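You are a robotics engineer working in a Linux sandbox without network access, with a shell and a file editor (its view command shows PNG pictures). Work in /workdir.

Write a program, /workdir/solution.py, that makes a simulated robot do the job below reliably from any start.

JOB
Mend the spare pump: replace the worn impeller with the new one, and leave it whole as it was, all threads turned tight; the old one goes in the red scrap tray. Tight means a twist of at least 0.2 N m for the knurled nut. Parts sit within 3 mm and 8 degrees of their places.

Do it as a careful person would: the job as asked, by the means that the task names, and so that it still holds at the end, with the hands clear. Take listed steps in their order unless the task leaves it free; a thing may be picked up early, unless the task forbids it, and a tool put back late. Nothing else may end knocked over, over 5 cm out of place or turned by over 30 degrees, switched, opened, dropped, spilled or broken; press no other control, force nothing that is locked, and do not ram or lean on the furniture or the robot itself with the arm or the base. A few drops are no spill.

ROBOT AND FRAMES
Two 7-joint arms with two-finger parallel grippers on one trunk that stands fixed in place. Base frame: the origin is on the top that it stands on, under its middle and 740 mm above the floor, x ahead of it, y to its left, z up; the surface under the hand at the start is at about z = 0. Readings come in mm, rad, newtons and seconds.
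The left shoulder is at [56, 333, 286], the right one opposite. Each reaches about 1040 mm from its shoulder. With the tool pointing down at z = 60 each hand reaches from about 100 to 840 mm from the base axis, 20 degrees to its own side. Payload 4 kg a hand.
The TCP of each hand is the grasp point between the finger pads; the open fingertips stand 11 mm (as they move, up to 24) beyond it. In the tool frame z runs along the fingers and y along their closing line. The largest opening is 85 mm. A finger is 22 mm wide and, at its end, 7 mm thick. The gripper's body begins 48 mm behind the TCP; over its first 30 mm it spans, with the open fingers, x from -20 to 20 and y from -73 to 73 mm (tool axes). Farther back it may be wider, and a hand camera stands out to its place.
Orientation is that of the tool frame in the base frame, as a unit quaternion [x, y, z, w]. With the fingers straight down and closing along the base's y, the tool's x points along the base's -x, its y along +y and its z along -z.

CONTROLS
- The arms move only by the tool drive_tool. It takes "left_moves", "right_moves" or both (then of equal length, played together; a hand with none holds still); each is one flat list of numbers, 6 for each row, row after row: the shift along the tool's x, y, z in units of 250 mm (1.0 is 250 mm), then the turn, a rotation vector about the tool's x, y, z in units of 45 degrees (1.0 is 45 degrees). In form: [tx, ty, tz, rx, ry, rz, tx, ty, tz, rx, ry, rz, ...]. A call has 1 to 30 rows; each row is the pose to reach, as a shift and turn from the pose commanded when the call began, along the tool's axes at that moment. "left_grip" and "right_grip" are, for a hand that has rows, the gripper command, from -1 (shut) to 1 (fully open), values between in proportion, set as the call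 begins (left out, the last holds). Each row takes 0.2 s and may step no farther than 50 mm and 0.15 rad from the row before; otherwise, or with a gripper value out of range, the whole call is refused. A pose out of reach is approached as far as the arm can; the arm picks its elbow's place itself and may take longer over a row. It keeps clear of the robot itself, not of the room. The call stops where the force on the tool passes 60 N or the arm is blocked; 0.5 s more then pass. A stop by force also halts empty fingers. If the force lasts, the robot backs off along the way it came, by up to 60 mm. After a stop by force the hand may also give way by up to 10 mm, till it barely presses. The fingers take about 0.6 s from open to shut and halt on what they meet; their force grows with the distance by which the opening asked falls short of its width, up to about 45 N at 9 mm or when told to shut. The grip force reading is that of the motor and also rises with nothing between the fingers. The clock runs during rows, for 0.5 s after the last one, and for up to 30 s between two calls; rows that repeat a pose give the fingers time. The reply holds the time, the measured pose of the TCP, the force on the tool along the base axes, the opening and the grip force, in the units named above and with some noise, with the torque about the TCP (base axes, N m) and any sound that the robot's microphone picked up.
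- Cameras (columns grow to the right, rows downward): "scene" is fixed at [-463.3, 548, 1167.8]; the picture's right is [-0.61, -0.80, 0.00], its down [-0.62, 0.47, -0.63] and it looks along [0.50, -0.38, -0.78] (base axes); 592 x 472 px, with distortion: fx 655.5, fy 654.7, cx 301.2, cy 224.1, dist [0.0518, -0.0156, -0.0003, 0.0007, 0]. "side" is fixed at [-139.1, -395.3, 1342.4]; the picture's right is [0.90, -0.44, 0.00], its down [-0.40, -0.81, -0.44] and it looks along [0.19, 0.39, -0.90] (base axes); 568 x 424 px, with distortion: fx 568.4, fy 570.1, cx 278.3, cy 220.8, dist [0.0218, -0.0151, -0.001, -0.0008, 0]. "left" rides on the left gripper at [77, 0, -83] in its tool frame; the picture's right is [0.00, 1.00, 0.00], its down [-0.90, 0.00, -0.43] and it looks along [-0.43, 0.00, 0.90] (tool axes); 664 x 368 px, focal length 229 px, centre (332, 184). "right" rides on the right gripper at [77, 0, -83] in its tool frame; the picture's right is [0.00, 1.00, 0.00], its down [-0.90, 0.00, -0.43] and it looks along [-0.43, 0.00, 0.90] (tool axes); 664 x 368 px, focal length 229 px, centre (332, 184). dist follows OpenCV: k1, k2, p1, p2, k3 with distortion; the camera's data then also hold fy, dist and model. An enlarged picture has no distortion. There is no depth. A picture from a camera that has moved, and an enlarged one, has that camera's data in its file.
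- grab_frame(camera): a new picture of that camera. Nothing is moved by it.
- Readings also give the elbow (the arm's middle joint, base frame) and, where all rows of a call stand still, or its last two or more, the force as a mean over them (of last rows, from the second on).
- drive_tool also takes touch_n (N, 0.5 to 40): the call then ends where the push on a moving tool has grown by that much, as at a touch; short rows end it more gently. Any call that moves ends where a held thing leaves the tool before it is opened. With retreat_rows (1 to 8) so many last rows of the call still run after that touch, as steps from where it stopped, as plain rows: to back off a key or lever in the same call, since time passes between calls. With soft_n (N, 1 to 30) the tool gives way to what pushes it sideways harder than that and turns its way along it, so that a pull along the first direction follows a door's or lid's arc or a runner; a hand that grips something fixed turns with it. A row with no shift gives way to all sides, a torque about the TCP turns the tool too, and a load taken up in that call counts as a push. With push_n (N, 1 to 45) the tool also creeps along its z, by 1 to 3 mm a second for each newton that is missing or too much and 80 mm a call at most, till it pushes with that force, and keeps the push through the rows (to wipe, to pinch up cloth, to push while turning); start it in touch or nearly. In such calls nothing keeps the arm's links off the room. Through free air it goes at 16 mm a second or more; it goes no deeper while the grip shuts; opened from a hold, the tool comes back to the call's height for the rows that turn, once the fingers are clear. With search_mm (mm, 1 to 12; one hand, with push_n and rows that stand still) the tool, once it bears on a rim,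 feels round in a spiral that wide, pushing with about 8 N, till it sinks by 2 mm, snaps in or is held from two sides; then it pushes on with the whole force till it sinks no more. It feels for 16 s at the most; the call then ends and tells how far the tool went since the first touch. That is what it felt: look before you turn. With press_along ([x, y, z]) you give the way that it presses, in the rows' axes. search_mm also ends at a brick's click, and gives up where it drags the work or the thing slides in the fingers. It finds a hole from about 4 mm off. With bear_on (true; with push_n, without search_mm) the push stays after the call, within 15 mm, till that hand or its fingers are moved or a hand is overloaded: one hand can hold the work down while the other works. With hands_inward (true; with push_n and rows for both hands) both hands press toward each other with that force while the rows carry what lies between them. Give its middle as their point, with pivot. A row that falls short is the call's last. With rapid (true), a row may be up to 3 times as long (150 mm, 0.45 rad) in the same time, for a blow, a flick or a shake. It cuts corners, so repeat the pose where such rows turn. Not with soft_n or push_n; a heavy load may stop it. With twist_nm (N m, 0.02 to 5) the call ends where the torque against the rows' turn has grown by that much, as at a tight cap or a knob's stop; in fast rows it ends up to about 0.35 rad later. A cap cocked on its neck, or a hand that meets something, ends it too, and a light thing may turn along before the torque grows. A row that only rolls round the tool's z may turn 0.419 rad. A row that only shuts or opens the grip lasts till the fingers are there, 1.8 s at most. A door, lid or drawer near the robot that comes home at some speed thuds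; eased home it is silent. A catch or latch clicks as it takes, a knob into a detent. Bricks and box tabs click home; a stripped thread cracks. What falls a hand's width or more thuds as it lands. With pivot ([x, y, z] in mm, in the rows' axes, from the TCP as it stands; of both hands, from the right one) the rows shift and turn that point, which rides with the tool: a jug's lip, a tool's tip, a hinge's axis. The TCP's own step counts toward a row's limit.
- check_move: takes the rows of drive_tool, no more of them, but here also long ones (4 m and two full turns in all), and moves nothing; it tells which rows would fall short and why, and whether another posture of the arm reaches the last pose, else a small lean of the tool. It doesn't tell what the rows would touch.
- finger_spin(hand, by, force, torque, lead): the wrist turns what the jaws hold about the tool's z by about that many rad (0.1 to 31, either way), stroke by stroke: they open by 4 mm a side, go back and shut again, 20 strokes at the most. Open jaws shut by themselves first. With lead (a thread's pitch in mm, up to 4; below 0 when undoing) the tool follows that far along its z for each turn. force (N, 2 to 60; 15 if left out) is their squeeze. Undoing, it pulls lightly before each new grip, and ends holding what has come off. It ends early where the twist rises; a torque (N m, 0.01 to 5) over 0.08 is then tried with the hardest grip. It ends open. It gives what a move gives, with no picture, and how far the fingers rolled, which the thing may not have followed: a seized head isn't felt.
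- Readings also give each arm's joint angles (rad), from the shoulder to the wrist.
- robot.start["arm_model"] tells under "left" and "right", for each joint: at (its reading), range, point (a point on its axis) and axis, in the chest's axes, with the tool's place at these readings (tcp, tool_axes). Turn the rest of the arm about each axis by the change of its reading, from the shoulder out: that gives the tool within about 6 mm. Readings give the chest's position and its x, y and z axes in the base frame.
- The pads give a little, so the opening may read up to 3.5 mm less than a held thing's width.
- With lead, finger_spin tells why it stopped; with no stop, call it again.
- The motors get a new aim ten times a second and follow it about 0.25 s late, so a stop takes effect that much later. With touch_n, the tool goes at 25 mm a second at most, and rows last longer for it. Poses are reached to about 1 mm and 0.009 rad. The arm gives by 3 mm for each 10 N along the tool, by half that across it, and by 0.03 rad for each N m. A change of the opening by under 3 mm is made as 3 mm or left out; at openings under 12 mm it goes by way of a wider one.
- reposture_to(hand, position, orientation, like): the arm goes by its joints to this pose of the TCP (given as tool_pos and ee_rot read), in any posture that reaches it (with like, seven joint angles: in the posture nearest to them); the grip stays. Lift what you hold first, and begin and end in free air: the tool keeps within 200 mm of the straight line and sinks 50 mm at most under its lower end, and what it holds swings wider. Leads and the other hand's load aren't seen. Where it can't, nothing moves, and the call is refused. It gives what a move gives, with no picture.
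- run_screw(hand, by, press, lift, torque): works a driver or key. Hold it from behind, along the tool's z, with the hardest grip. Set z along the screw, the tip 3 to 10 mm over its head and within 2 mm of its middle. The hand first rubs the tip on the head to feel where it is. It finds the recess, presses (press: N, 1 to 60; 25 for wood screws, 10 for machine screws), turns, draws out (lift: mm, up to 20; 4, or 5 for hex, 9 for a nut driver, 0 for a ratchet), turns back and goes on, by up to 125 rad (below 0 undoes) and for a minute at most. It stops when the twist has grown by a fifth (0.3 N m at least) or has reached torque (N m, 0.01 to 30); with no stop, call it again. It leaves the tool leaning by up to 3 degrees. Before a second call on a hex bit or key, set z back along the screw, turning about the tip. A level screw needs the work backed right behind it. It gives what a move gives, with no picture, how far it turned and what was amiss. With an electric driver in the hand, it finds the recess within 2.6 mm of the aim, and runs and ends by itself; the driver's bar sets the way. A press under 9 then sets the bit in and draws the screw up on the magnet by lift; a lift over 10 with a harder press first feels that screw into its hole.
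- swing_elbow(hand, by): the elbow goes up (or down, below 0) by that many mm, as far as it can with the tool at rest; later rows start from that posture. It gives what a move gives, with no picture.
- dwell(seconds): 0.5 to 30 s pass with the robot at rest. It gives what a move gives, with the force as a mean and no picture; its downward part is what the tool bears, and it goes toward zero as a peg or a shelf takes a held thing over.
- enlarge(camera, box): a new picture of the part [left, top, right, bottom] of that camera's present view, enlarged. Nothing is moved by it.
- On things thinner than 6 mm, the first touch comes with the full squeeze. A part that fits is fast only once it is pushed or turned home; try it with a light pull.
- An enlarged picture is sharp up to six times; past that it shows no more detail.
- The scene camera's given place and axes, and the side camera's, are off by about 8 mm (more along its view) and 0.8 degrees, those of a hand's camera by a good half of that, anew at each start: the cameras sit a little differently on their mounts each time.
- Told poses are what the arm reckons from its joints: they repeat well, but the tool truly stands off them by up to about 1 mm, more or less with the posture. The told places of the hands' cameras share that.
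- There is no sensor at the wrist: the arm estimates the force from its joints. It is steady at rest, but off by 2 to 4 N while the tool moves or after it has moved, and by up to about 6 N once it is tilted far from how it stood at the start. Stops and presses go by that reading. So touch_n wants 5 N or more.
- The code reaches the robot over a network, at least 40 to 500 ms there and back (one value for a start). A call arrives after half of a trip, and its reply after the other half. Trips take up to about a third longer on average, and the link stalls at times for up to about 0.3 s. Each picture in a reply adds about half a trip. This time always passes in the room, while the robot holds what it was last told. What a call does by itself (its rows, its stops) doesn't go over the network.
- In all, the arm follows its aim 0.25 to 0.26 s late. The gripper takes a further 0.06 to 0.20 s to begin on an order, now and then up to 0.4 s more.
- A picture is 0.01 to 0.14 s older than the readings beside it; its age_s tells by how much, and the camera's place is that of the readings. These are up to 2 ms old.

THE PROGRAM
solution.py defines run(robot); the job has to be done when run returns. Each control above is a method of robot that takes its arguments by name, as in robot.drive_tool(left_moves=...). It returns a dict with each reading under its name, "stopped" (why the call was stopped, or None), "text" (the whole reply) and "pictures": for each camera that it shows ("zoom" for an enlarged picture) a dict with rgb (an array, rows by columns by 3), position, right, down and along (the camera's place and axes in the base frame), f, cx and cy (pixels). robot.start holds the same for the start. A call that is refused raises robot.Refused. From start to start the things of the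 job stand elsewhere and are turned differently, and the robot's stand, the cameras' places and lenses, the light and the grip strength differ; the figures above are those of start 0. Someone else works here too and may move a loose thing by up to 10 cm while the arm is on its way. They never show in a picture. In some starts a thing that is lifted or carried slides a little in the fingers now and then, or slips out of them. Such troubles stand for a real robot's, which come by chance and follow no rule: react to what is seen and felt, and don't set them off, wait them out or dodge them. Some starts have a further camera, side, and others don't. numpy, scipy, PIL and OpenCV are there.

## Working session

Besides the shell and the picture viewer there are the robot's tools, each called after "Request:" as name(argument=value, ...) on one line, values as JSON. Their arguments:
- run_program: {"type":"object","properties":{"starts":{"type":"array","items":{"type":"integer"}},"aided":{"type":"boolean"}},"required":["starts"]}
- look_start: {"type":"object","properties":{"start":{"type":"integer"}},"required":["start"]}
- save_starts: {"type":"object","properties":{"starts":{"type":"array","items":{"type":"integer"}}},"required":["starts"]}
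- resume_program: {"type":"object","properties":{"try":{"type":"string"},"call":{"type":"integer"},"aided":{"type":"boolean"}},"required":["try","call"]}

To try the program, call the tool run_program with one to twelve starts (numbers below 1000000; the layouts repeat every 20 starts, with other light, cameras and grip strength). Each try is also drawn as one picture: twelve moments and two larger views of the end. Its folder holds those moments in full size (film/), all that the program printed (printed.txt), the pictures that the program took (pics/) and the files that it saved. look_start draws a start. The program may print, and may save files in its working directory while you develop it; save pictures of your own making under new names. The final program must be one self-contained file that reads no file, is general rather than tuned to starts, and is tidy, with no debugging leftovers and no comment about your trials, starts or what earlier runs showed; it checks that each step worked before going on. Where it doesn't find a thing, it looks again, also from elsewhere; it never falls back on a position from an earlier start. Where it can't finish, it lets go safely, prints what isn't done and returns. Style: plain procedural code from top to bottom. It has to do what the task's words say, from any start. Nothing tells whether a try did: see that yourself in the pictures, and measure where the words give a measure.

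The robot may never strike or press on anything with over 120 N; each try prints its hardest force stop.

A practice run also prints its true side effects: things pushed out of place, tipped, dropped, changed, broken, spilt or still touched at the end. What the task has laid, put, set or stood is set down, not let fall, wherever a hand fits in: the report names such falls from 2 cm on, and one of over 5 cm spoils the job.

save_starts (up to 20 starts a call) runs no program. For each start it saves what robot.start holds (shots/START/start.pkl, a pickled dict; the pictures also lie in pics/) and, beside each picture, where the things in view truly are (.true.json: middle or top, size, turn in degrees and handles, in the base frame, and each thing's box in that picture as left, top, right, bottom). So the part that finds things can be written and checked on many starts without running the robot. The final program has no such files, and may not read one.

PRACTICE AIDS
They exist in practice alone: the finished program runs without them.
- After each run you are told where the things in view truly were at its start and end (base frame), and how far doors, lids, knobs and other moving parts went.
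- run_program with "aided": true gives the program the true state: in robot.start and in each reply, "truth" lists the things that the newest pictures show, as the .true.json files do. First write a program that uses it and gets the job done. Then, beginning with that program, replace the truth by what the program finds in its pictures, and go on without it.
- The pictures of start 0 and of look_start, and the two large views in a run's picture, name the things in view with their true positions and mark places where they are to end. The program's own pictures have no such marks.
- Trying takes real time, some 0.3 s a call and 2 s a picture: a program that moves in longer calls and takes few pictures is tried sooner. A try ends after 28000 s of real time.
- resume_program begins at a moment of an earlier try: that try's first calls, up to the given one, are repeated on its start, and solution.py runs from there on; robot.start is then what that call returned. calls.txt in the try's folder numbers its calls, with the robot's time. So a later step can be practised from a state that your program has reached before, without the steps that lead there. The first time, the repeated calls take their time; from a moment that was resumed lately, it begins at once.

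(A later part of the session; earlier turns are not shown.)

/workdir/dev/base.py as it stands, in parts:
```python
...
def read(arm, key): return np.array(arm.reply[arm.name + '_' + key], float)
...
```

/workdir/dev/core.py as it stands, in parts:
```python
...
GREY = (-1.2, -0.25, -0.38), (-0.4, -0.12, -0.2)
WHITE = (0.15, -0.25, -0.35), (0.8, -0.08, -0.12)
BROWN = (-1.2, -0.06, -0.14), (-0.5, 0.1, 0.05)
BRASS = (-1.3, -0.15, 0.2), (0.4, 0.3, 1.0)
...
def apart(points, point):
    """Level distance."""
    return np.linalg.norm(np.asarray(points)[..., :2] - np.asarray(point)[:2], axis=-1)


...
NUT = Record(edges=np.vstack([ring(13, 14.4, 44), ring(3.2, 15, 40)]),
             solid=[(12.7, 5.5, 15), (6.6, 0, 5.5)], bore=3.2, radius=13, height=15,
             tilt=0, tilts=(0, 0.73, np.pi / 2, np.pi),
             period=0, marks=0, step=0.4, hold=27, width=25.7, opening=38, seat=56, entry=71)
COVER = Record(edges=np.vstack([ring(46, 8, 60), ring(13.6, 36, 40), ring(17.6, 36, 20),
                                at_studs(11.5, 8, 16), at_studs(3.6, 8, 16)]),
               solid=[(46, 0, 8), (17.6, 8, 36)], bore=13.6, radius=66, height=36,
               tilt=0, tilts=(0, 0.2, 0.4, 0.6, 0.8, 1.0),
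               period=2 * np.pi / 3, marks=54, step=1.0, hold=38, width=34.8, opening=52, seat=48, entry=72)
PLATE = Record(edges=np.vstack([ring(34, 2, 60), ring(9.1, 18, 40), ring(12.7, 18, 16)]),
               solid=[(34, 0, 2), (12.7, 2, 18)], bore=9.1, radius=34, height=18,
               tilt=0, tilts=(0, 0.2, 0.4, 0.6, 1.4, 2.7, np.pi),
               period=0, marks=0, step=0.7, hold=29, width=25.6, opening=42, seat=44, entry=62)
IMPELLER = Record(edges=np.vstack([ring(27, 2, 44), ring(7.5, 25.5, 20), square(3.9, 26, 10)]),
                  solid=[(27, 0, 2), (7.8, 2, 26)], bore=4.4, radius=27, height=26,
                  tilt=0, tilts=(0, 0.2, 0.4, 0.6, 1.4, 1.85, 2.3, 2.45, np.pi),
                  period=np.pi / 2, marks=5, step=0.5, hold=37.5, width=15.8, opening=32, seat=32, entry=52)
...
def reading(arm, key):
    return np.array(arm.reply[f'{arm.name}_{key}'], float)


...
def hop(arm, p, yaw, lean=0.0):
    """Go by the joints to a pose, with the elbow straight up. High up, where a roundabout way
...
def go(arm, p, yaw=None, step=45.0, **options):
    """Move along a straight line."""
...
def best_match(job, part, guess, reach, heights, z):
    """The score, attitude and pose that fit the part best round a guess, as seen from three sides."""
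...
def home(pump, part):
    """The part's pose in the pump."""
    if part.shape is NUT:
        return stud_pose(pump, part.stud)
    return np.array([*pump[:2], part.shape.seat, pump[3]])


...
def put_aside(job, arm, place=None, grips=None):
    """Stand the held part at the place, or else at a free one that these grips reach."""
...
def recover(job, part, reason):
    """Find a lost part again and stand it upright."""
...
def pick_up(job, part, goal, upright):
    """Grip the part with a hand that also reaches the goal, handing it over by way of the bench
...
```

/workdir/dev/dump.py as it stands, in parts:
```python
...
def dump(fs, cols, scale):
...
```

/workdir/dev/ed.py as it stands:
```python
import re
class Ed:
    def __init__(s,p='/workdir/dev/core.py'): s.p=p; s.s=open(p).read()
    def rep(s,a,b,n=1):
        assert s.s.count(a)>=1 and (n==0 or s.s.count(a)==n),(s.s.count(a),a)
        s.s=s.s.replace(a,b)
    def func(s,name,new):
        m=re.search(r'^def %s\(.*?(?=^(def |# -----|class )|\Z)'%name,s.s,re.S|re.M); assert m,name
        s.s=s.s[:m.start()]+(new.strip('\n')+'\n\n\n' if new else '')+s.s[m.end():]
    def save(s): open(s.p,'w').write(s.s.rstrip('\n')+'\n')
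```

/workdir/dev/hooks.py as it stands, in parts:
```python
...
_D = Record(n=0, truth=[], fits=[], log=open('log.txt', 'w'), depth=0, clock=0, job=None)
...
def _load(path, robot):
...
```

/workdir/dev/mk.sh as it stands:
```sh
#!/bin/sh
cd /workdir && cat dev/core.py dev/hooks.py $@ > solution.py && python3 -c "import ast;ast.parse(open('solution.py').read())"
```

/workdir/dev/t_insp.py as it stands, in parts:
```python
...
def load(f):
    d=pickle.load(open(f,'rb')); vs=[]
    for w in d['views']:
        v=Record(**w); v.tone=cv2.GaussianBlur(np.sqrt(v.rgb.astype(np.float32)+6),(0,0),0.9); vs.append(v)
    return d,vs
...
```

```bash
cd /workdir/dev; python3 - <<'E'
from ed import Ed
e=Ed()
e.rep("""        go(arm, arm.p + (mouth - p) * (held or apart(arm.p, p) < 30), touch_n=15)
""","""        if apart(arm.p, p) < 30:
            go(arm, mouth, touch_n=15)
""",1)
e.save()
E
cat > x_case.py <<'E'
CASES = {611.6: ('054_start192/state_0268_take_off.pkl', 2, (185, 54))}
def make_job(robot):
    _D.case = CASES[min(CASES, key=lambda t: abs(t - robot.start['clock']))]
    return _load('/workdir/runs/' + _D.case[0], robot)
def mend(job, to_do):
    part = job.nuts[_D.case[1]]; part.pose = np.array([*_D.case[2], 0, 0.])
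    recover(job, part, 'test'); arm = pick_up(job, part, home(job.pump.pose, part), True); put_aside(job, arm)
    print('OK')
E
cd ..; for r in 185 181 187 192; do grep -A4 -h " DROP " runs/054_start$r/log.txt | grep -A4 DROP | grep -E "DROP|locate" | cut -c1-70; echo; done; grep -E "^(22[0-9]|25[89]|260|82[3-5]|17[3-5]|70[1-3]) " runs/054_start18{1,5,7}/calls.txt runs/054_start192/calls.txt | sed 's/runs.054_start//; s/.calls.txt//' | awk '{printf "%s %s; ", $1,$2}'
```

```text
 142  368.2  DROP 0 [251.9 241.1 138.0 0.0] [14.2 -5.4]
 144  370.9   > locate  knurled nut
 257  742.0  DROP 0 [239.7 248.6 138.0 0.0] [2.0 2.0]
 259  744.5   > locate  knurled nut
 368 1041.4  DROP 1 [162.6 198.3 104.9 0.0] [ 6.0 -1.7]
 370 1044.0   > locate  knurled nut
 515 1576.3  DROP 1 [143.9 206.4 138.0 0.0] [-12.6   6.4]
 517 1578.9   > locate  knurled nut
 647 1929.6  DROP 2 [232.5 153.6 138.0 0.0] [-4.9  0.7]
 649 1932.1   > locate  knurled nut
 822 2633.4  DROP 2 [246.6 157.0 138.0 0.0] [9.2 4.0]
 824 2636.0   > locate  knurled nut

 168  425.0  DROP 2 [192.1 158.8 138.0 0.0] [5.4 5.6]
 170  427.1   > locate  knurled nut
 737 2276.0  DROP 0 [190.1 240.1 138.0 0.0] [ 3.4 -6.7]
 739 2278.4   > locate  knurled nut
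 937 2926.6  DROP 0 [200.4 248.1 138.0 0.0] [13.7  1.3]
 939 2928.7   > locate  knurled nut
1127 3527.1  DROP 0 [186.4 246.8 138.0 0.0] [-0.2  0.0]
1129 3529.2   > locate  knurled nut
1352 4031.4  DROP 1 [106.1 200.5 138.0 0.0] [0.4 0.6]
1354 4033.9   > locate  knurled nut

 172  385.9  DROP 1 [251.8 172.2 138.0 0.0] [-0.3  0.3]
 174  388.0   > locate  knurled nut
 835 2519.7  DROP 0 [338.1 142.0 138.0 0.0] [-4.4 -5.6]
 837 2521.8   > locate  knurled nut
1115 3451.0  DROP 2 [280.9 85.5 121.1 0.0] [4.8 3.3]
1117 3453.3   > locate  knurled nut
1333 4221.9  DROP 2 [276.4 80.9 138.0 0.0] [ 0.1 -0.6]
1335 4224.3   > locate  knurled nut
1401 4424.0  DROP 2 [276.7 81.6 134.0 0.0] [0.4 0.1]
1403 4426.4   > locate  knurled nut

 279  609.5  DROP 2 [229.7 198.2 138.0 0.0] [-8.1 -4.7]
 281  611.6   > locate  knurled nut
 512 1187.3  DROP 0 [223.4 292.2 138.0 0.0] [-14.5  -4.2]
 514 1189.1   > locate  knurled nut
 605 1479.9  DROP 0 [237.2 295.1 138.0 0.0] [-0.6 -1.3]
 607 1481.8   > locate  knurled nut
 700 1742.5  DROP 0 [237.6 295.5 138.0 0.0] [-0.3 -0.9]
 702 1744.7   > locate  knurled nut

181:173 430.8; 181:174 437.6; 181:175 437.9; 181:220 616.2; 181:221 616.5; 181:222 616.9; 181:223 623.8; 181:224 624.0; 181:225 624.5; 181:226 637.2; 181:227 637.4; 181:228 637.9; 181:229 657.1; 181:258 796.3; 181:259 796.5; 181:260 796.9; 181:701 2215.6; 181:702 2217.2; 181:703 2218.1; 181:823 2599.5; 181:824 2610.2; 181:825 2613.9; 185:173 478.7; 185:174 479.0; 185:175 480.7; 185:220 620.8; 185:221 626.2; 185:222 629.2; 185:223 632.6; 185:224 635.4; 185:225 636.6; 185:226 639.2; 185:227 643.4; 185:228 644.5; 185:229 645.5; 185:258 743.4; 185:259 744.5; 185:260 748.8; 185:701 2150.5; 185:702 2183.9; 185:703 2184.3; 185:823 2635.0; 185:824 2636.0; 185:825 2639.7; 187:173 387.0; 187:174 388.0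; 187:175 391.1; 187:220 563.6; 187:221 570.3; 187:222 576.6; 187:223 579.1; 187:224 582.1; 187:225 584.0; 187:226 585.7; 187:227 586.0; 187:228 588.4; 187:229 594.3; 187:258 687.4; 187:259 688.6; 187:260 691.0; 187:701 2190.0; 187:702 2193.1; 187:703 2196.6; 187:823 2502.4; 187:824 2503.4; 187:825 2503.6; 192:173 394.2; 192:174 396.8; 192:175 396.9; 192:220 486.3; 192:221 487.1; 192:222 488.1; 192:223 492.7; 192:224 493.9; 192:225 498.6; 192:226 499.8; 192:227 504.4; 192:228 505.6; 192:229 510.2; 192:258 575.7; 192:259 576.9; 192:260 577.9; 192:701 1743.9; 192:702 1744.7; 192:703 1747.0; 
```

```bash
cd /workdir; python3 - <<'E'
s=open('dev/x_case.py').read()
s=s.replace("CASES = {611.6: ('054_start192/state_0268_take_off.pkl', 2, (185, 54))}","""CASES = {611.6: ('054_start192/state_0268_take_off.pkl', 2, (185, 54)), 744.5: ('054_start185/state_0245_take_off.pkl', 0, (302, 357)),
         616.9: ('054_start181/state_0157_take_off.pkl', 2, (347, 224)), 388.0: ('054_start187/state_0161_take_off.pkl', 1, (214, 143)),
         1744.7: ('054_start192/state_0687_take_off.pkl', 0, (307, 333)), 2636.0: ('054_start185/state_0808_take_off.pkl', 2, (376, 42))}""")
open('dev/x_case.py','w').write(s)
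E
dev/mk.sh dev/x_case.py
```

```text
(no output)
```

Request:
resume_program(try="054_start192", call=281, aided=true)

```text
start 192: the program ran to its end; ended at 782 s after 45 calls; force stops 0; side effects: none; picture: runs/055_start192/film.png
truly, at the start (base frame, mm): new impeller middle [292.0, 443.0, 13.0], turned 56.0 degrees; wear plate middle [210.0, 250.0, 53.0], turned -90.0 degrees; pump cover middle [200.0, 250.0, 66.0], turned -90.0 degrees; knurled nut middle [237.0, 203.0, 63.0], turned -90.0 degrees; knurled nut middle [237.0, 297.0, 63.0], turned -90.0 degrees; knurled nut middle [156.0, 250.0, 63.0], turned -90.0 degrees; worn impeller middle [210.0, 250.0, 45.0], turned -90.0 degrees; red scrap tray top [190.0, -20.0, 4.0], turned -90.0 degrees; parts box middle [560.0, 690.0, 58.0], turned -85.0 degrees; leaflet middle [521.0, 168.0, 133.0], turned -93.0 degrees; scrap tray middle [190.0, -20.0, 15.0], turned -90.0 degrees
truly, at the end (base frame, mm): new impeller middle [292.0, 443.0, 13.0], turned 56.0 degrees; wear plate middle [210.0, 250.0, 53.0], turned -90.0 degrees; pump cover middle [200.0, 250.0, 66.0], turned -90.0 degrees; knurled nut middle [153.0, 137.0, 8.0], turned -163.0 degrees; knurled nut middle [237.0, 297.0, 63.0], turned -90.0 degrees; knurled nut middle [307.0, 56.0, 8.0], turned 67.0 degrees; worn impeller middle [210.0, 250.0, 45.0], turned -90.0 degrees; red scrap tray top [190.0, -20.0, 4.0], turned -90.0 degrees
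Searching, since test.
Stopped: the knurled nut is not where it was
Not done: open the pump; scrap the worn impeller; put in the new impeller; put back the wear plate and the cover; tighten the nuts
calls 45 clock 781.8
```

```bash
cd /workdir; dev/L 055_start192 0 100 175 'REFUSED' | tail -42
```

```text
 0 0.0 > recover knurled nut 
 1 605.7 . r - {'right_grip': -0.11} -> [229.9 197.9 138.6] y-46.5 F [ 0.1 -2.9 0.1] T-0.15 w38.4 
 1 605.7 > locate knurled nut
 2 609.6 . r repos -> [200.7 101.2 345.0] y-107.8 F [ 0.1 0.5 -2.0] T-0.17 w38.4 
 5 616.5 . r repos -> [136.7 43.5 344.7] y12.2 F [-0.4 0.3 -0.8] T-0.14 w38.4 
 8 629.2 . r repos -> [218.5 16.3 344.6] y131.6 F [ 0.2 -0.2 0.7] T-0.13 w38.4 
 10 629.2 inspect knurled nut [185.0 54.0] 1 -> 0.86 0.0 [193.4 169.0 -0.0 0.0] true [193.0 169.0 -1.0 -77.0] 166 6s
 11 641.4 . r repos -> [206.7 217.4 137.9] y-105.3 F [ 0.4 -0.4 1.0] T0.02 w38.4 
 13 648.1 . r repos -> [145.3 156.5 138.1] y15.2 F [0.1 1.0 1.8] T-0.06 w38.4 
 15 660.7 . r repos -> [229.2 133.3 137.8] y135.0 F [-0.8 -0.1 1.1] T-0.22 w38.4 
 16 660.7 inspect knurled nut [193.4 169.0] 3 -> 0.55 0.0 [193.9 167.8 2.0 0.0] true [193.0 169.0 -1.0 -77.0] 166 3s
 17 670.8 . r repos -> [213.3 266.6 344.8] y-104.3 F [-0.8 0.5 -0.8] T-0.02 w38.4 
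 20 677.9 . r repos -> [161.2 236.1 345.8] y15.9 F [-0.8 0.1 0.3] T-0.18 w38.4 
 23 690.7 . r repos -> [244.2 214.7 344.8] y135.5 F [ 0.3 0.3 -0.2] T-0.14 w38.4 
 25 690.7 inspect knurled nut [209.2 249.9] 18 -> 0.50 0.7 [195.2 173.0 4.0 -102.5] true [193.0 169.0 -1.0 -77.0] 166 29s
 26 726.7 . r repos -> [208.0 221.1 140.0] y-105.1 F [-0.5 0.5 0.3] T-0.14 w38.4 
 28 733.5 . r repos -> [147.2 160.0 140.3] y15.2 F [ 1.0 0.0 -0.1] T-0.12 w38.4 
 30 746.0 . r repos -> [229.9 137.1 140.1] y134.6 F [0.8 1.0 0.3] T-0.07 w38.4 
 31 746.0 inspect knurled nut [195.2 173.0] 5 -> 0.55 0.0 [193.9 168.2 2.0 0.0] true [193.0 169.0 -1.0 -77.0] 166 4s
 31 746.0 > pick_up knurled nut [236.1 203.1 56.0 0.0] True
 31 746.0 > grip right knurled nut 0.0
 32 758.2 . r repos -> [193.9 168.0 137.9] y-79.4 F [-0.2 -0.7 -0.6] T-0.07 w38.4 
 34 759.1 . r - {'right_grip': -0.11} -> [193.9 168.0 138.0] y-79.4 F [-0.2 -0.7 -0.5] T-0.06 w38.4 
 35 759.1 fit nut guess [193.9 168.2 2.0 0.0] -> [193.7 167.8 2.0 0.0] score 0.48 err [0.7 -1.2 3.0 0.0] tilt 166
 36 763.4 . r drive [ -0.3 -0.3 109.0 0.0] {'touch_n': 10} -> [194.3 167.7 65.1] y-79.4 F [-0.1 -0.5 1.0] T-0.11 w38.4 STOP3 touch
 37 764.5 . r drive [ -0.1 0.1 -72.9 -0.0] -> [193.4 167.8 137.7] y-79.4 F [-0.1 1.0 0.9] T-0.19 w38.4 
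 37 764.5 < grip False
 37 764.5 > grip right knurled nut 0.0
 38 767.9 . r repos -> [193.5 167.9 137.5] y-130.9 F [-0.1 -0.4 0.6] T-0.15 w38.4 
 40 768.8 . r - {'right_grip': -0.11} -> [193.7 167.9 137.5] y-130.9 F [-0.1 -0.5 0.6] T-0.15 w38.4 
 41 768.8 fit nut guess [193.7 167.8 2.0 0.0] -> [184.3 188.0 2.0 0.0] score 0.17 err [31.3 51.0 2.0 0.0] tilt 180
 41 768.8 ! grip Lost('the knurled nut is not where it was')
 41 768.8 ! pick_up Lost('the knurled nut is not where it was')
 42 770.0 . r - {'right_grip': (0.28)} -> [193.7 167.9 137.5] y-130.9 F [ 0.0 -0.5 0.6] T-0.15 w54.4 
 43 772.5 . r repos -> [193.3 167.8 345.6] y-130.9 F [-0.5 1.4 -1.3] T0.04 w54.4 
 44 775.1 . r repos -> [ 114.2 -127.7 470.0] y-105.0 F [0.3 0.4 0.3] T-0.09 w54.4 
 45 781.8 . r repos -> [ 164.2 -511.9 469.5] y120.0 F [ 1.2 -0.1 0.0] T-0.11 w54.4 
```

```bash
cd /workdir/dev; cat t_best.py | head -40
```

```text
from t_insp import *
from multiprocessing import Pool
def one(f):
    d,vs=load(f); wood=[w for w in d['wood'] if w is not None][0]
    job=Record(parts=[Record(shape=s,kind=s,pose=p,brass=i>2) for i,(s,p) in enumerate(zip([COVER,PLATE,IMPELLER,IMPELLER,NUT,NUT,NUT],d['poses']))])
    core.views_round=lambda *a:(Record(wood=wood),vs)
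    r=core.best_match(job,job.parts[d['part']],d['guess'],d['reach'],d['heights'],0)
    return '%s %d %.2f %s %s'%(f[-22:-4],len(d['heights']),r[0],r[1] and round(r[1].tilt,1),r[2] if r[2] is None else r[2][:3].round())
if __name__=='__main__':
    print('\n'.join(Pool(2).map(one,sys.argv[1:])))
```

```bash
cd /workdir/dev; cat > t_att3.py <<'E'
from t_insp import *
from multiprocessing import Pool
import copy
def job_of(d):
    cols=[GREY,WHITE,BROWN,BRASS,BRASS,BRASS,BRASS]
    return Record(pump=Record(pose=d['pump']),parts=[Record(shape=s,kind=s,pose=p,colour=c) for s,p,c in zip([COVER,PLATE,IMPELLER,IMPELLER,NUT,NUT,NUT],d['poses'],cols)])
def one(f):
    try: d=pickle.load(open(f,'rb'))
    except Exception: return None
    if d['part']<4 or d['reach']>12 or not d.get('truth') or 'pump' not in d: return None
    ts=[t for t in d['truth'] if 'nut' in t['name'] and 'centre' in t]
    if not ts: return None
    t=min(ts,key=lambda t:apart(t['centre'],d['guess']))
    true=apart(t['centre'],d['guess'])<12
    d,vs=load(f); wood=[w for w in d['wood'] if w is not None][0]; job=job_of(d)
    core.views_round=lambda *a:(Record(wood=wood),vs)
    out=[]
    for tilts in VARIANTS:
        NUT.tilts=tilts
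        r=core.best_match(job,job.parts[d['part']],d['guess'],d['reach'],d['heights'],0)
        out.append((r[0],r[1] and r[1].tilt, r[2] is not None and apart(r[2],t['centre'])))
    return f[-26:-4],len(vs),true,t['tilt'],t['foot_top_z'][0],out
VARIANTS=[(0,.73,np.pi/2,np.pi),(0,.73,np.pi/2,2.9,np.pi)]
if __name__=='__main__':
    R=[r for r in Pool(2).map(one,sorted(glob.glob('/workdir/runs/0[3-5]*/insp_*.pkl')),chunksize=8) if r]
    pickle.dump(R,open('att3.pkl','wb')); print(len(R))
E
time timeout 570 python3 t_att3.py
```

```text
real	9m30.010s
user	0m0.584s
sys	0m0.092s
```

```bash
cd /workdir/dev; pgrep -af t_att3; ls -la att3.pkl 2>&1; ls /workdir/runs/0[3-5]*/insp_*.pkl | wc -l; du -ch /workdir/runs/0[3-5]*/insp_*.pkl | tail -1; diff core_v13.py core.py | head -120
```

```text
ls: cannot access 'att3.pkl': No such file or directory
939
1.9G	total
28c28
< LOW_LEAN = 0.9          # of the hand that reaches into a corner
---
> CORNER_LEANS = (0.9, 0.4, -0.4)         # of the hand that reaches into a corner
33c33,34
< SURE_FIT = 0.55         # and that tells it from other things anywhere
---
> FAIR_FIT = 0.45         # that ends the search for a lost part
> SURE_FIT = 0.55         # and that tells a thing from others anywhere
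787,790c788,791
<     """The best match round a place, from high up; if it is any good and the hand has room there,
<     from close by, where its attitude shows."""
<     far = best_match(job, part, np.array([*p[:2], 0, part.pose[3]]), reach, heights, HIGH_Z)
<     if far[0] < 0.2:
---
>     """The best match round a place. If it is any good, closer pictures tell its attitude: from low
>     down or, where the hand has no room or no clear view there, from high up."""
>     rough, _, guess = best_match(job, part, np.array([*p[:2], 0, part.pose[3]]), reach, heights, HIGH_Z)
>     if rough < 0.2:
792c793
<     guess, patches = far[2], label(job.clearance == 0)[0]
---
>     patches = label(job.clearance == 0)[0]
795c796
<     job.bare |= (apart(MAP, guess) < part.kind.radius + 25) & (far[0] > SURE_FIT)
---
>     job.bare |= (apart(MAP, guess) < part.kind.radius + 25) & (rough > SURE_FIT)
797,799c798,802
<     heights = [height for height in range(-4, 5, 2) if guess[2] + height > -1]
<     near = best_match(job, part, np.array([*guess[:3], part.pose[3]]), 10, heights, CARRY_Z + guess[2] / 2)
<     return far if near is NO_MATCH and far[0] > SURE_FIT else near
---
>     guess[3], heights = part.pose[3], [height for height in range(-4, 5, 2) if guess[2] + height > -1]
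>     best = best_match(job, part, guess, 10, heights, CARRY_Z + guess[2] / 2)
>     if best[0] < FAIR_FIT and rough > GOOD_FIT:
>         return max(best, best_match(job, part, guess, 10, heights, HIGH_Z), key=itemgetter(0))
>     return best
810c813
<         if best[0] > (SURE_FIT if near and not count else GOOD_FIT + 0.1):
---
>         if best[0] > (SURE_FIT if near and not count else FAIR_FIT):
1153c1156,1157
<     for leans, (arm, _) in product((forward, backward), grips_at(job, part.shape, part.pose, upright=True)):
---
>     arms = {arm.name: arm for arm, _ in grips_at(job, part.shape, part.pose)}
>     for leans, arm in product((forward, backward), arms.values()):
1171c1175
<     """Reach into a corner with the hand leaning far over, grip the part as it lies and draw it
---
>     """Reach into a corner from its open side with a leaning hand, grip the part as it lies and draw it
1173,1178c1177,1183
<     lanes = [(gap, arm, yaw) for arm in job.arms
<              for gap, yaw in zip(lane_rooms(job, part, arm, part.pose[:3], LOW_LEAN, spare=60), LANES) if gap > 55]
<     for _, arm, yaw in sorted(lanes, key=itemgetter(0), reverse=True):
<         p = grip_point(part.shape, part.pose, yaw, LOW_LEAN)
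<         back, up = np.array([*heading(yaw), 0]), np.array([0, 0, 1])
<         start, mouth, end = p + 140 * back + 110 * up, p + 35 * back + 8 * up, p + 90 * back + 8 * up
---
>     ways = [(gap + 40 * abs(lean), arm, yaw, lean) for arm, lean in product(job.arms, CORNER_LEANS)
>             for gap, yaw in zip(lane_rooms(job, part, arm, part.pose[:3], lean, spare=60), LANES) if gap > 55]
>     for _, arm, yaw, lean in sorted(ways, key=itemgetter(0), reverse=True)[:12]:
>         p, along = grip_point(part.shape, part.pose, yaw, lean), tool_axes(yaw, lean)[:, 2]
>         out = np.array([*(np.sign(lean) * heading(yaw)), 0])
>         mouth, end = p + 35 * out + [0, 0, 8], p + 90 * out + [0, 0, 8]
>         start = mouth + along * 110 / along[2]
1184c1189
<         arm.lean, held = LOW_LEAN, False
---
>         arm.lean, held = lean, False
1193,1195c1198,1200
<         if arm.p[2] < start[2] - 20:
<             go(arm, arm.p + 35 * back + 8 * up, touch_n=15)
<             go(arm, start, touch_n=15)
---
>         if apart(arm.p, p) < 30:
>             go(arm, mouth, touch_n=15)
>         go(arm, arm.p + along * (start[2] - arm.p[2]) / along[2], touch_n=15)
```

```bash
cd /workdir/dev; python3 - <<'E'
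s=open('t_att3.py').read()
s=s[:s.index("if __name__")]+'''if __name__=='__main__':
    cv2.setNumThreads(0)
    R=[]
    for f in sorted(glob.glob('/workdir/runs/0[3-5]*/insp_*.pkl'),reverse=True):
        r=one(f)
        if r:
            R.append(r); pickle.dump(R,open('att3.pkl','wb'))
            print(r[:5],[(round(float(a),2),b and round(b,1),round(float(c),1)) for a,b,c in r[5]],flush=True)
    print('END')
'''
open('t_att3.py','w').write(s)
E
OMP_NUM_THREADS=1 OPENBLAS_NUM_THREADS=1 nohup python3 t_att3.py > att3.txt 2>&1 &
sleep 120; wc -l att3.txt; head -30 att3.txt
```

```text
9 att3.txt
('055_start192/insp_0031', 3, np.True_, 166, -1.0) [(0.55, 0, 1.2), (0.61, 2.9, 1.0)]
('055_start192/insp_0016', 3, np.True_, 166, -1.0) [(0.55, 0, 1.5), (0.6, 2.9, 1.0)]
('054_start194/insp_2015', 3, np.True_, 0, 0.0) [(0.76, 0, 0.3), (0.76, 0, 0.3)]
('054_start194/insp_1974', 3, np.True_, 90, 0.0) [(0.69, 1.6, 1.4), (0.69, 1.6, 1.4)]
('054_start194/insp_1927', 3, np.True_, 90, 51.0) [(0.67, 1.6, 1.8), (0.67, 1.6, 1.8)]
('054_start194/insp_1894', 3, np.True_, 90, 51.0) [(0.69, 1.6, 1.8), (0.69, 1.6, 1.8)]
('054_start194/insp_1861', 3, np.True_, 90, 50.0) [(0.69, 1.6, 2.0), (0.69, 1.6, 2.0)]
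('054_start194/insp_1817', 3, np.True_, 90, 51.0) [(0.69, 1.6, 1.7), (0.69, 1.6, 1.7)]
('054_start194/insp_1784', 3, np.True_, 90, 50.0) [(0.71, 1.6, 1.3), (0.71, 1.6, 1.3)]
```

```bash
cd /workdir/dev; python3 - <<'E'
from ed import Ed
e=Ed()
e.rep("tilt=0, tilts=(0, 0.73, np.pi / 2, np.pi),","tilt=0, tilts=(0, 0.73, np.pi / 2, 2.9, np.pi),",1)
e.save()
s=open('x_case.py').read()
s=s[:s.index('def mend')]+'''def mend(job, to_do):
    part = job.nuts[_D.case[1]]; part.pose = np.array([*_D.case[2], 0, 0.]); why = 'test'
    for _ in range(4):
        recover(job, part, why)
        try:
            arm = pick_up(job, part, home(job.pump.pose, part), True); put_aside(job, arm)
            print('OK'); return
        except Lost as lost: why = lost
'''
open('x_case.py','w').write(s)
E
cd ..; dev/mk.sh dev/x_case.py
```

```text
(no output)
```

Request:
resume_program(try="054_start185", call=259, aided=true)

```text
start 185: the program ran to its end; ended at 934 s after 69 calls; force stops 2, the hardest at 61 N; side effects: none; picture: runs/056_start185/film.png
truly, at the start (base frame, mm): new impeller middle [329.0, 434.0, 13.0], turned -163.0 degrees; wear plate middle [210.0, 200.0, 53.0], turned -90.0 degrees; pump cover middle [200.0, 200.0, 66.0], turned -90.0 degrees; knurled nut middle [237.0, 153.0, 63.0], turned -90.0 degrees; knurled nut middle [237.0, 247.0, 63.0], turned -90.0 degrees; knurled nut middle [156.0, 200.0, 63.0], turned -90.0 degrees; worn impeller middle [210.0, 200.0, 45.0], turned -90.0 degrees; red scrap tray top [190.0, -70.0, 4.0], turned -90.0 degrees; parts box middle [560.0, 640.0, 58.0], turned -85.0 degrees; leaflet middle [499.0, 197.0, 133.0], turned -93.0 degrees; scrap tray middle [190.0, -70.0, 15.0], turned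 -90.0 degrees
truly, at the end (base frame, mm): new impeller middle [329.0, 434.0, 13.0], turned -163.0 degrees; wear plate middle [210.0, 200.0, 53.0], turned -90.0 degrees; pump cover middle [200.0, 200.0, 66.0], turned -90.0 degrees; knurled nut middle [237.0, 153.0, 63.0], turned -90.0 degrees; knurled nut middle [518.0, -162.0, 13.0], turned 45.0 degrees; knurled nut middle [156.0, 200.0, 63.0], turned -90.0 degrees; red scrap tray top [190.0, -70.0, 4.0], turned -90.0 degrees; leaflet middle [499.0, 197.0, 133.0], turned -93.0 degrees
Searching, since test.
Stopped: the right arm was stopped: stopped (right hand): the force on the tool passed its limit at 60 N (the readings are from after the stop); the commanded pose is now the measured one
The right hand could not be cleared: the right arm was stopped: stopped (right hand): the force on the tool passed its limit at 61 N (the readings are from after the stop); the commanded pose is now the measured one
Not done: open the pump; scrap the worn impeller; put in the new impeller; put back the wear plate and the cover; tighten the nuts
calls 56 clock 934.1
```

```bash
cd /workdir; dev/L 056_start185 0 100 200 | tail -70
```

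```text
 0 0.0 > recover knurled nut 
 1 741.8 . r - {'right_grip': -0.11} -> [240.0 248.9 137.8] y-42.5 F [-0.2 -0.3 -0.3] T0.07 w38.4 
 1 741.8 > locate knurled nut
 2 744.6 . r repos -> [240.4 249.2 345.3] y-42.5 F [-0.9 -0.7 -0.5] T0.00 w38.4 
 3 748.9 . r repos -> [ 122.4 -130.0 470.1] y-107.2 F [-0.4 1.0 -0.3] T0.12 w38.4 
 4 755.7 . r repos -> [ 164.9 -511.5 469.4] y120.1 F [-0.6 0.1 0.4] T0.11 w38.4 
 5 758.0 . l repos -> [258.9 437.1 407.0] y-151.5 F [-3.2 0.3 -0.9] T0.01 w85.1 
 6 759.9 . l repos -> [351.6 362.1 344.7] y-173.6 F [-0.8 0.6 -0.2] T0.00 w85.1 
 9 767.5 . l repos -> [272.3 396.8 344.9] y-53.2 F [-0.5 0.6 0.9] T0.06 w85.1 
 12 780.8 . l repos -> [281.6 310.8 344.8] y66.0 F [-0.1 2.5 -1.0] T0.11 w85.1 
 14 780.8 inspect knurled nut [302.0 357.0] 1 -> 0.55 1.6 [229.8 330.5 -0.0 96.3] true [229.0 330.0 -5.0 -84.0] 90 11s
 15 798.5 . l repos -> [279.7 330.8 138.2] y-180.0 F [ 0.4 -0.6 1.1] T0.07 w85.1 
 17 805.2 . l repos -> [249.6 387.5 137.8] y-59.4 F [-0.5 -0.6 -0.9] T0.07 w85.1 
 19 817.1 . l repos -> [250.4 274.3 137.7] y59.7 F [-1.4 0.8 -0.8] T0.12 w85.1 
 20 817.1 inspect knurled nut [229.8 330.5] 3 -> 0.66 1.6 [229.6 330.9 -0.0 95.2] true [229.0 330.0 -5.0 -84.0] 90 5s
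 20 817.1 > turn_up knurled nut
 20 817.1 > free_place knurled nut 
 21 831.6 . l repos -> [250.3 274.2 345.1] y59.7 F [-0.7 -0.5 -1.1] T0.11 w85.1 
 22 837.8 . l repos -> [261.1 270.5 470.1] y163.4 F [-0.3 0.6 -1.5] T0.02 w85.1 
 23 842.1 . l repos -> [164.6 512.2 470.1] y-119.7 F [-0.6 -0.8 0.2] T0.08 w85.1 
 24 844.6 . r repos -> [ 225.0 -401.2 438.4] y156.5 F [-0.2 -1.5 0.3] T0.18 w38.4 
 25 847.4 . r repos -> [ 244.6 -274.0 407.6] y-163.1 F [-1.2 -0.7 -1.1] T0.17 w38.4 
 26 849.2 . r repos -> [ 284.3 -154.9 376.4] y-142.0 F [ 0.2 -1.8 0.5] T0.18 w38.4 
 27 851.1 . r repos -> [323.7 -36.0 345.2] y-132.1 F [ 0.8 -0.5 -0.4] T0.19 w38.4 
 29 854.1 . r repos -> [ 524.1 -155.9 345.0] y-159.5 F [-1.6 1.1 -1.5] T0.15 w38.4 
 30 854.1 < free_place [524.0 -156.0 0.0 0.0]
 30 854.1 > grip right knurled nut -0.2
 31 857.2 . r repos -> [367.7 55.9 344.5] y-118.6 F [-0.3 -0.2 0.2] T0.23 w38.4 
 31 857.2 REFUSED reposture_to it found no way there; nothing moved {'hand': 'right', 'position': [212.03439520639486, 267.05096321354813, 345.0]}
 31 857.2 REFUSED reposture_to it found no way there; nothing moved {'hand': 'right', 'position': [212.03439520639486, 267.05096321354813, 345.0]}
 31 857.2 REFUSED reposture_to it found no way there; nothing moved {'hand': 'right', 'position': [212.03439520639486, 267.05096321354813, 345.0]}
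 31 857.2 REFUSED reposture_to it found no way there; nothing moved {'hand': 'right', 'position': [212.03439520639486, 267.05096321354813, 345.0]}
 31 857.2 REFUSED reposture_to it found no way there; nothing moved {'hand': 'right', 'position': [214.13143102657835, 266.51304425779244, 345.0]}
 31 857.2 REFUSED reposture_to it found no way there; nothing moved {'hand': 'right', 'position': [214.13143102657835, 266.51304425779244, 345.0]}
 31 857.2 REFUSED reposture_to it found no way there; nothing moved {'hand': 'right', 'position': [214.13143102657835, 266.51304425779244, 345.0]}
 31 857.2 REFUSED reposture_to it found no way there; nothing moved {'hand': 'right', 'position': [214.13143102657835, 266.51304425779244, 345.0]}
 31 857.2 REFUSED reposture_to it found no way there; nothing moved {'hand': 'right', 'position': [210.38018617155035, 267.46975622788625, 345.0]}
 31 857.2 REFUSED reposture_to it found no way there; nothing moved {'hand': 'right', 'position': [210.38018617155035, 267.46975622788625, 345.0]}
 31 857.2 REFUSED reposture_to it found no way there; nothing moved {'hand': 'right', 'position': [210.38018617155035, 267.46975622788625, 345.0]}
 31 857.2 REFUSED reposture_to it found no way there; nothing moved {'hand': 'right', 'position': [210.38018617155035, 267.46975622788625, 345.0]}
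 32 866.6 . r repos -> [209.6 268.0 345.3] y-10.0 F [-0.7 -0.6 -1.0] T0.02 w38.4 
 32 866.6 REFUSED reposture_to it found no way there; nothing moved {'hand': 'right', 'position': [225.88620911747313, 331.59256939350536, 138.0]}
 33 875.5 . r repos -> [233.0 330.7 137.7] y-159.3 F [-1.0 2.0 0.3] T0.21 w38.4 
 35 876.8 . r - {'right_grip': -0.11} -> [232.9 330.7 137.5] y-159.3 F [-1.0 1.9 0.3] T0.21 w38.4 
 36 876.8 fit nut/1.6 guess [229.6 330.9 -0.0 95.2] -> [228.9 331.2 -0.0 96.2] score 0.72 err [-0.1 1.2 5.0 -179.8] tilt 90
 37 878.7 . r drive [ 0.1 -1.9 -0.5 0.0] {'touch_n': 10} -> [232.3 331.4 137.3] y-159.3 F [-1.1 0.6 0.8] T0.11 w38.4 
 38 883.8 . r drive [ 21.2 0.0 104.4 0.0] {'touch_n': 10} -> [232.5 332.7 31.8] y-159.3 F [-0.5 -0.3 0.5] T0.08 w38.4 
 39 883.8 fit nut/1.6 guess [228.9 331.2 -0.0 96.2] -> [229.5 331.4 -0.0 96.0] score 0.66 err [0.5 1.4 5.0 -180.0] tilt 90
 40 886.0 . r - {'right_grip': -1.0} -> [232.2 332.8 31.7] y-159.3 F [-0.6 0.2 0.3] T0.09 w15.2 
 41 887.6 . r drive [ -4.0 0.0 -19.6 0.0] {'touch_n': 18} -> [232.1 332.6 52.3] y-159.3 F [ 0.7 1.2 -1.6] T0.07 w15.2 
 41 887.6 < grip True
 42 889.0 . r drive [-17.2 0.0 -84.8 0.0] -> [231.7 331.9 137.6] y-159.4 F [ 1.1 -0.7 -0.6] T0.07 w15.2 
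 43 890.5 . r drive [ 0.0 0.0 0.0 -0.0] -> [233.0 332.1 137.7] y-159.3 F [-0.6 -0.5 -1.4] T0.18 w15.2 
 44 895.6 . r repos -> [309.0 -86.9 138.0] y98.3 F [-0.4 0.2 -0.6] T0.08 w15.2 
 45 904.2 . r repos -> [ 524.1 -155.5 138.2] y-135.3 F [-2.5 0.8 -1.3] T0.13 w15.2 
 46 907.1 . r drive [-14.4 0.0 33.7 0.0] {'touch_n': 20} -> [ 514.3 -166.4 104.8] y-135.1 F [-3.2 -1.8 -1.4] T-0.26 w15.2 
 47 910.6 . r drive [-61.9 0.0 18.5 -0.0] {'touch_n': 12} -> [ 513.4 -166.0 39.6] y-135.1 F [-1.7 -1.8 -0.3] T-0.09 w15.2 
 48 913.6 . r drive [-33.9 0.0 10.1 -0.0] {'touch_n': 7} -> [ 514.4 -165.9 25.4] y-135.1 F [-3.1 -2.2 -1.0] T-0.38 w15.2 STOP11 touch
 49 915.0 . r - {'right_grip': -0.11} -> [ 513.8 -166.5 26.0] y-135.1 F [-2.5 -2.0 0.5] T-0.34 w38.4 
 50 917.6 . r drive [ -0.6 0.1 -45.0 0.0] {'touch_n': 15} -> [ 482.7 -196.9 38.1] y-135.1 F [-2.7 -2.3 -0.9] T-0.16 w38.4 
 51 920.4 . r drive [ 95.5 -0.0 -28.6 -0.0] -> [ 482.6 -197.7 137.9] y-135.0 F [-3.0 -2.1 -1.2] T-0.19 w38.4 
 52 924.4 . r drive [ 0.0 0.0 0.0 -0.0] -> [ 482.5 -197.1 137.5] y-135.1 F [-0.6 -0.9 0.3] T0.09 w38.4 
 52 924.4 < turn_up True
 53 925.4 . r - {'right_grip': -0.11} -> [ 482.6 -197.3 137.2] y-135.1 F [-0.6 -0.9 0.3] T0.10 w38.4 
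 53 925.4 > locate knurled nut
 54 929.8 . r repos -> [627.6 -62.8 267.1] y-142.2 F [-5.4 -3.0 0.3] T0.11 w39.5 stopped (right hand): the force on the tool passed its limit at 60 N (the readings are from after the stop); t {'stops 
 54 929.8 ! locate Trouble('the right arm was stopped: stopped (right hand): the force on the tool passed its limit at 60 N (the readings are from after the stop); the c
 54 929.8 ! recover Trouble('the right arm was stopped: stopped (right hand): the force on the tool passed its limit at 60 N (the readings are from after the stop); the c
 55 931.9 . r - {'right_grip': (0.31)} -> [624.7 -61.3 267.2] y-141.9 F [-4.5 -1.1 -1.0] T0.15 w56.0 {'stops so far': '1, the hardest at 60 N'}
 56 934.1 . r repos -> [626.1 -40.9 274.2] y-144.3 F [-4.3 -1.7 0.6] T0.06 w56.4 stopped (right hand): the force on the tool passed its limit at 61 N (the readings are from after the stop); t {'stops 
```

View /workdir/runs/056_start185/film.png

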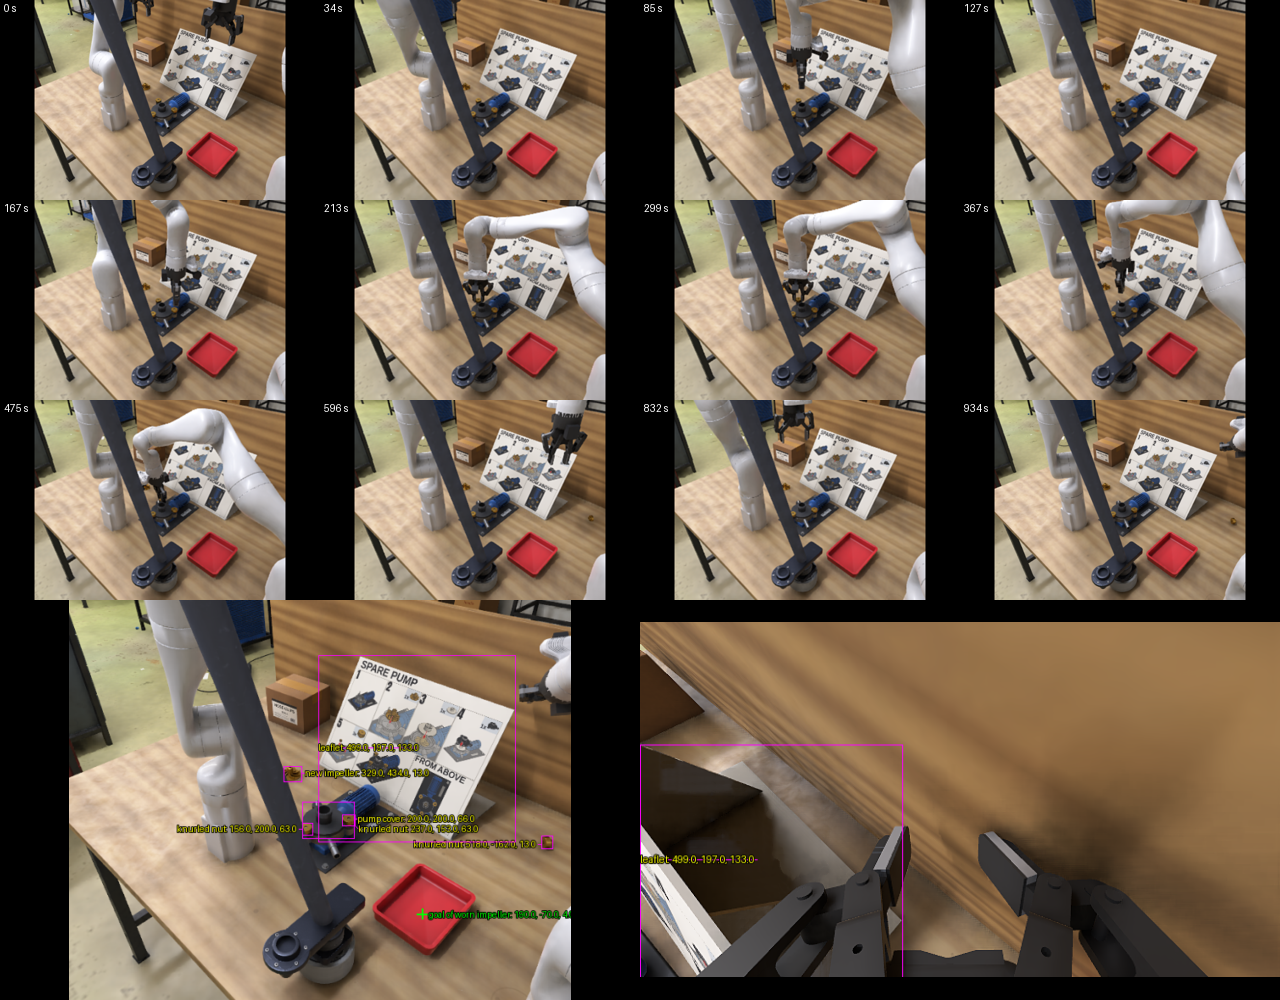

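```bash
cd /workdir; grep -E "^ *(2[4-9]|3[0-3]|4[2-9]|5[0-6]) " runs/056_start185/log.txt | grep " \. " | sed -E 's/ F \[.*\] T[-0-9.]+ w[0-9.]+//' | cut -c1-170; ls runs/056_start185 | head -30; cat dev/att3.txt | wc -l
```

```text
  24  844.6     . r repos   -> [ 225.0 -401.2  438.4] y156.5 j0.0/-0.0  
  25  847.4     . r repos   -> [ 244.6 -274.0  407.6] y-163.1 j-0.0/0.0  
  26  849.2     . r repos   -> [ 284.3 -154.9  376.4] y-142.0 j-0.0/0.0  
  27  851.1     . r repos   -> [323.7 -36.0 345.2] y-132.1 j-0.0/-0.0  
  29  854.1     . r repos   -> [ 524.1 -155.9  345.0] y-159.5 j-0.0/0.0  
  31  857.2     . r repos   -> [367.7  55.9 344.5] y-118.6 j-0.0/0.2  
  32  866.6     . r repos   -> [209.6 268.0 345.3] y-10.0 j0.0/1.6  
  33  875.5     . r repos   -> [233.0 330.7 137.7] y-159.3 j-0.4/-0.9  
  42  889.0    . r drive [-17.2   0.0 -84.8   0.0]  -> [231.7 331.9 137.6] y-159.4 j-0.3/-0.9  
  43  890.5    . r drive [ 0.0  0.0  0.0 -0.0]  -> [233.0 332.1 137.7] y-159.3 j-0.3/-1.0  
  44  895.6    . r repos   -> [309.0 -86.9 138.0] y98.3 j0.0/-2.2  
  45  904.2    . r repos   -> [ 524.1 -155.5  138.2] y-135.3 j0.0/0.4  
  46  907.1    . r drive [-14.4   0.0  33.7   0.0] {'touch_n': 20} -> [ 514.3 -166.4  104.8] y-135.1 j-0.9/1.2  
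  47  910.6    . r drive [-61.9   0.0  18.5  -0.0] {'touch_n': 12} -> [ 513.4 -166.0   39.6] y-135.1 j-0.8/1.2  
  48  913.6    . r drive [-33.9   0.0  10.1  -0.0] {'touch_n': 7} -> [ 514.4 -165.9   25.4] y-135.1 j-0.8/1.2 stopped in row 11 (right hand): the force on the tool change
  49  915.0    . r drive [0.0 0.0 0.0 0.0] {'right_grip': -0.11} -> [ 513.8 -166.5   26.0] y-135.1 j-0.8/1.2  
  50  917.6    . r drive [ -0.6   0.1 -45.0   0.0] {'touch_n': 15} -> [ 482.7 -196.9   38.1] y-135.1 j-0.8/1.2  
  51  920.4    . r drive [ 95.5  -0.0 -28.6  -0.0]  -> [ 482.6 -197.7  137.9] y-135.0 j-1.2/1.7  
  52  924.4    . r drive [ 0.0  0.0  0.0 -0.0]  -> [ 482.5 -197.1  137.5] y-135.1 j-1.3/2.8  
  53  925.4   . r drive [0.0 0.0 0.0 0.0] {'right_grip': -0.11} -> [ 482.6 -197.3  137.2] y-135.1 j-1.3/2.8  
  54  929.8    . r repos   -> [627.6 -62.8 267.1] y-142.2 j-1.1/1.9 stopped (right hand): the force on the tool passed its limit at 60 N (the readings are from after the 
  55  931.9  . r drive [0.0 0.0 0.0 0.0] {'right_grip': np.float64(0.31)} -> [624.7 -61.3 267.2] y-141.9 j-1.1/1.9  {'stops so far': '1, the hardest at 60 N'}
  56  934.1  . r repos   -> [626.1 -40.9 274.2] y-144.3 j-1.1/1.6 stopped (right hand): the force on the tool passed its limit at 61 N (the readings are from after the st
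calls.txt
film
film.png
fits.pkl
insp_0014.pkl
insp_0020.pkl
log.txt
pics
printed.txt
solution.py
state_0056_end.pkl
62
```

```bash
cd /workdir; grep -nE "^(30[5-9]|31[0-5]) " runs/056_start185/calls.txt; cat > dev/x_elbow.py <<'E'
def make_job(robot): return _load('/workdir/runs/056_start185/state_0056_end.pkl', robot)
def mend(job, to_do):
    arm = job.arms[1]
    def show(t): print(t, np.round(reading(arm, 'joint angles'), 2).tolist(), reading(arm, 'elbow'), reading(arm, 'tool_pos'), arm.reply.get('clock'))
    show('before')
    arm.reply = arm.robot.swing_elbow(hand='right', by=400); show('after'); print(arm.reply['text'][:200])
    arm.reply = arm.robot.swing_elbow(hand='right', by=400); show('again'); print(arm.reply['text'][:200])
    hop(arm, [482, -197, 345], arm.yaw); show('hop')
E
dev/mk.sh dev/x_elbow.py
```

```text
305:305 907.1 s drive_tool
306:306 910.6 s drive_tool
307:307 913.6 s drive_tool
308:308 915.0 s drive_tool
309:309 917.6 s drive_tool
310:310 920.4 s drive_tool
311:311 924.4 s drive_tool
312:312 925.4 s drive_tool
313:313 929.8 s reposture_to
314:314 931.9 s drive_tool
315:315 934.1 s reposture_to
```

Request:
resume_program(try="056_start185", call=311, aided=true)

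```text
start 185: the program ran to its end; ended at 940 s after 6 calls; force stops 0; side effects: none; picture: runs/057_start185/film.png
truly, at the start (base frame, mm): new impeller middle [329.0, 434.0, 13.0], turned -163.0 degrees; wear plate middle [210.0, 200.0, 53.0], turned -90.0 degrees; pump cover middle [200.0, 200.0, 66.0], turned -90.0 degrees; knurled nut middle [237.0, 153.0, 63.0], turned -90.0 degrees; knurled nut middle [237.0, 247.0, 63.0], turned -90.0 degrees; knurled nut middle [156.0, 200.0, 63.0], turned -90.0 degrees; worn impeller middle [210.0, 200.0, 45.0], turned -90.0 degrees; red scrap tray top [190.0, -70.0, 4.0], turned -90.0 degrees; parts box middle [560.0, 640.0, 58.0], turned -85.0 degrees; leaflet middle [499.0, 197.0, 133.0], turned -93.0 degrees; scrap tray middle [190.0, -70.0, 15.0], turned -90.0 degrees
truly, at the end (base frame, mm): new impeller middle [329.0, 434.0, 13.0], turned -163.0 degrees; wear plate middle [210.0, 200.0, 53.0], turned -90.0 degrees; pump cover middle [200.0, 200.0, 66.0], turned -90.0 degrees; knurled nut middle [237.0, 153.0, 63.0], turned -90.0 degrees; knurled nut middle [511.0, -169.0, 13.0], turned 45.0 degrees; knurled nut middle [156.0, 200.0, 63.0], turned -90.0 degrees; red scrap tray top [190.0, -70.0, 4.0], turned -90.0 degrees
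before [-0.43, 0.96, -1.34, 1.76, -2.16, -1.26, 2.76] [ 365.2 -480.9  534.0] [ 482.3 -197.3  138.3] 919.4
after [-0.29, 0.71, -0.94, 1.76, -2.48, -1.01, 3.03] [ 316.0 -415.1  609.1] [ 482.2 -197.7  138.1] 921.3
clock: 921.3
left_tool_pos: [164.7, 512.0, 470.2]
left_ee_rot: [0.866, 0.501, 0.0, -0.002]
left_ft_force: [-0.9, -0.8, 0.0]
left_wrist_torque: [0.12, 0.01, 0.05]
left_grip_width: 85.1
left_gripper_for
again [-0.29, 0.71, -0.94, 1.76, -2.48, -1.01, 3.03] [ 316.1 -415.9  609.0] [ 482.1 -197.7  137.8] 922.5
clock: 922.5
left_tool_pos: [164.7, 512.1, 470.1]
left_ee_rot: [0.866, 0.501, -0.001, -0.002]
left_ft_force: [-0.9, -0.8, 0.0]
left_wrist_torque: [0.13, 0.0, 0.06]
left_grip_width: 85.1
left_gripper_f
hop [0.3, 0.31, -0.01, 1.36, 0.0, 1.47, 0.48] [ 185.9 -297.0  686.0] [ 482.1 -196.9  345.6] 932.0
Not done: open the pump; scrap the worn impeller; put in the new impeller; put back the wear plate and the cover; tighten the nuts
calls 6 clock 939.9
```

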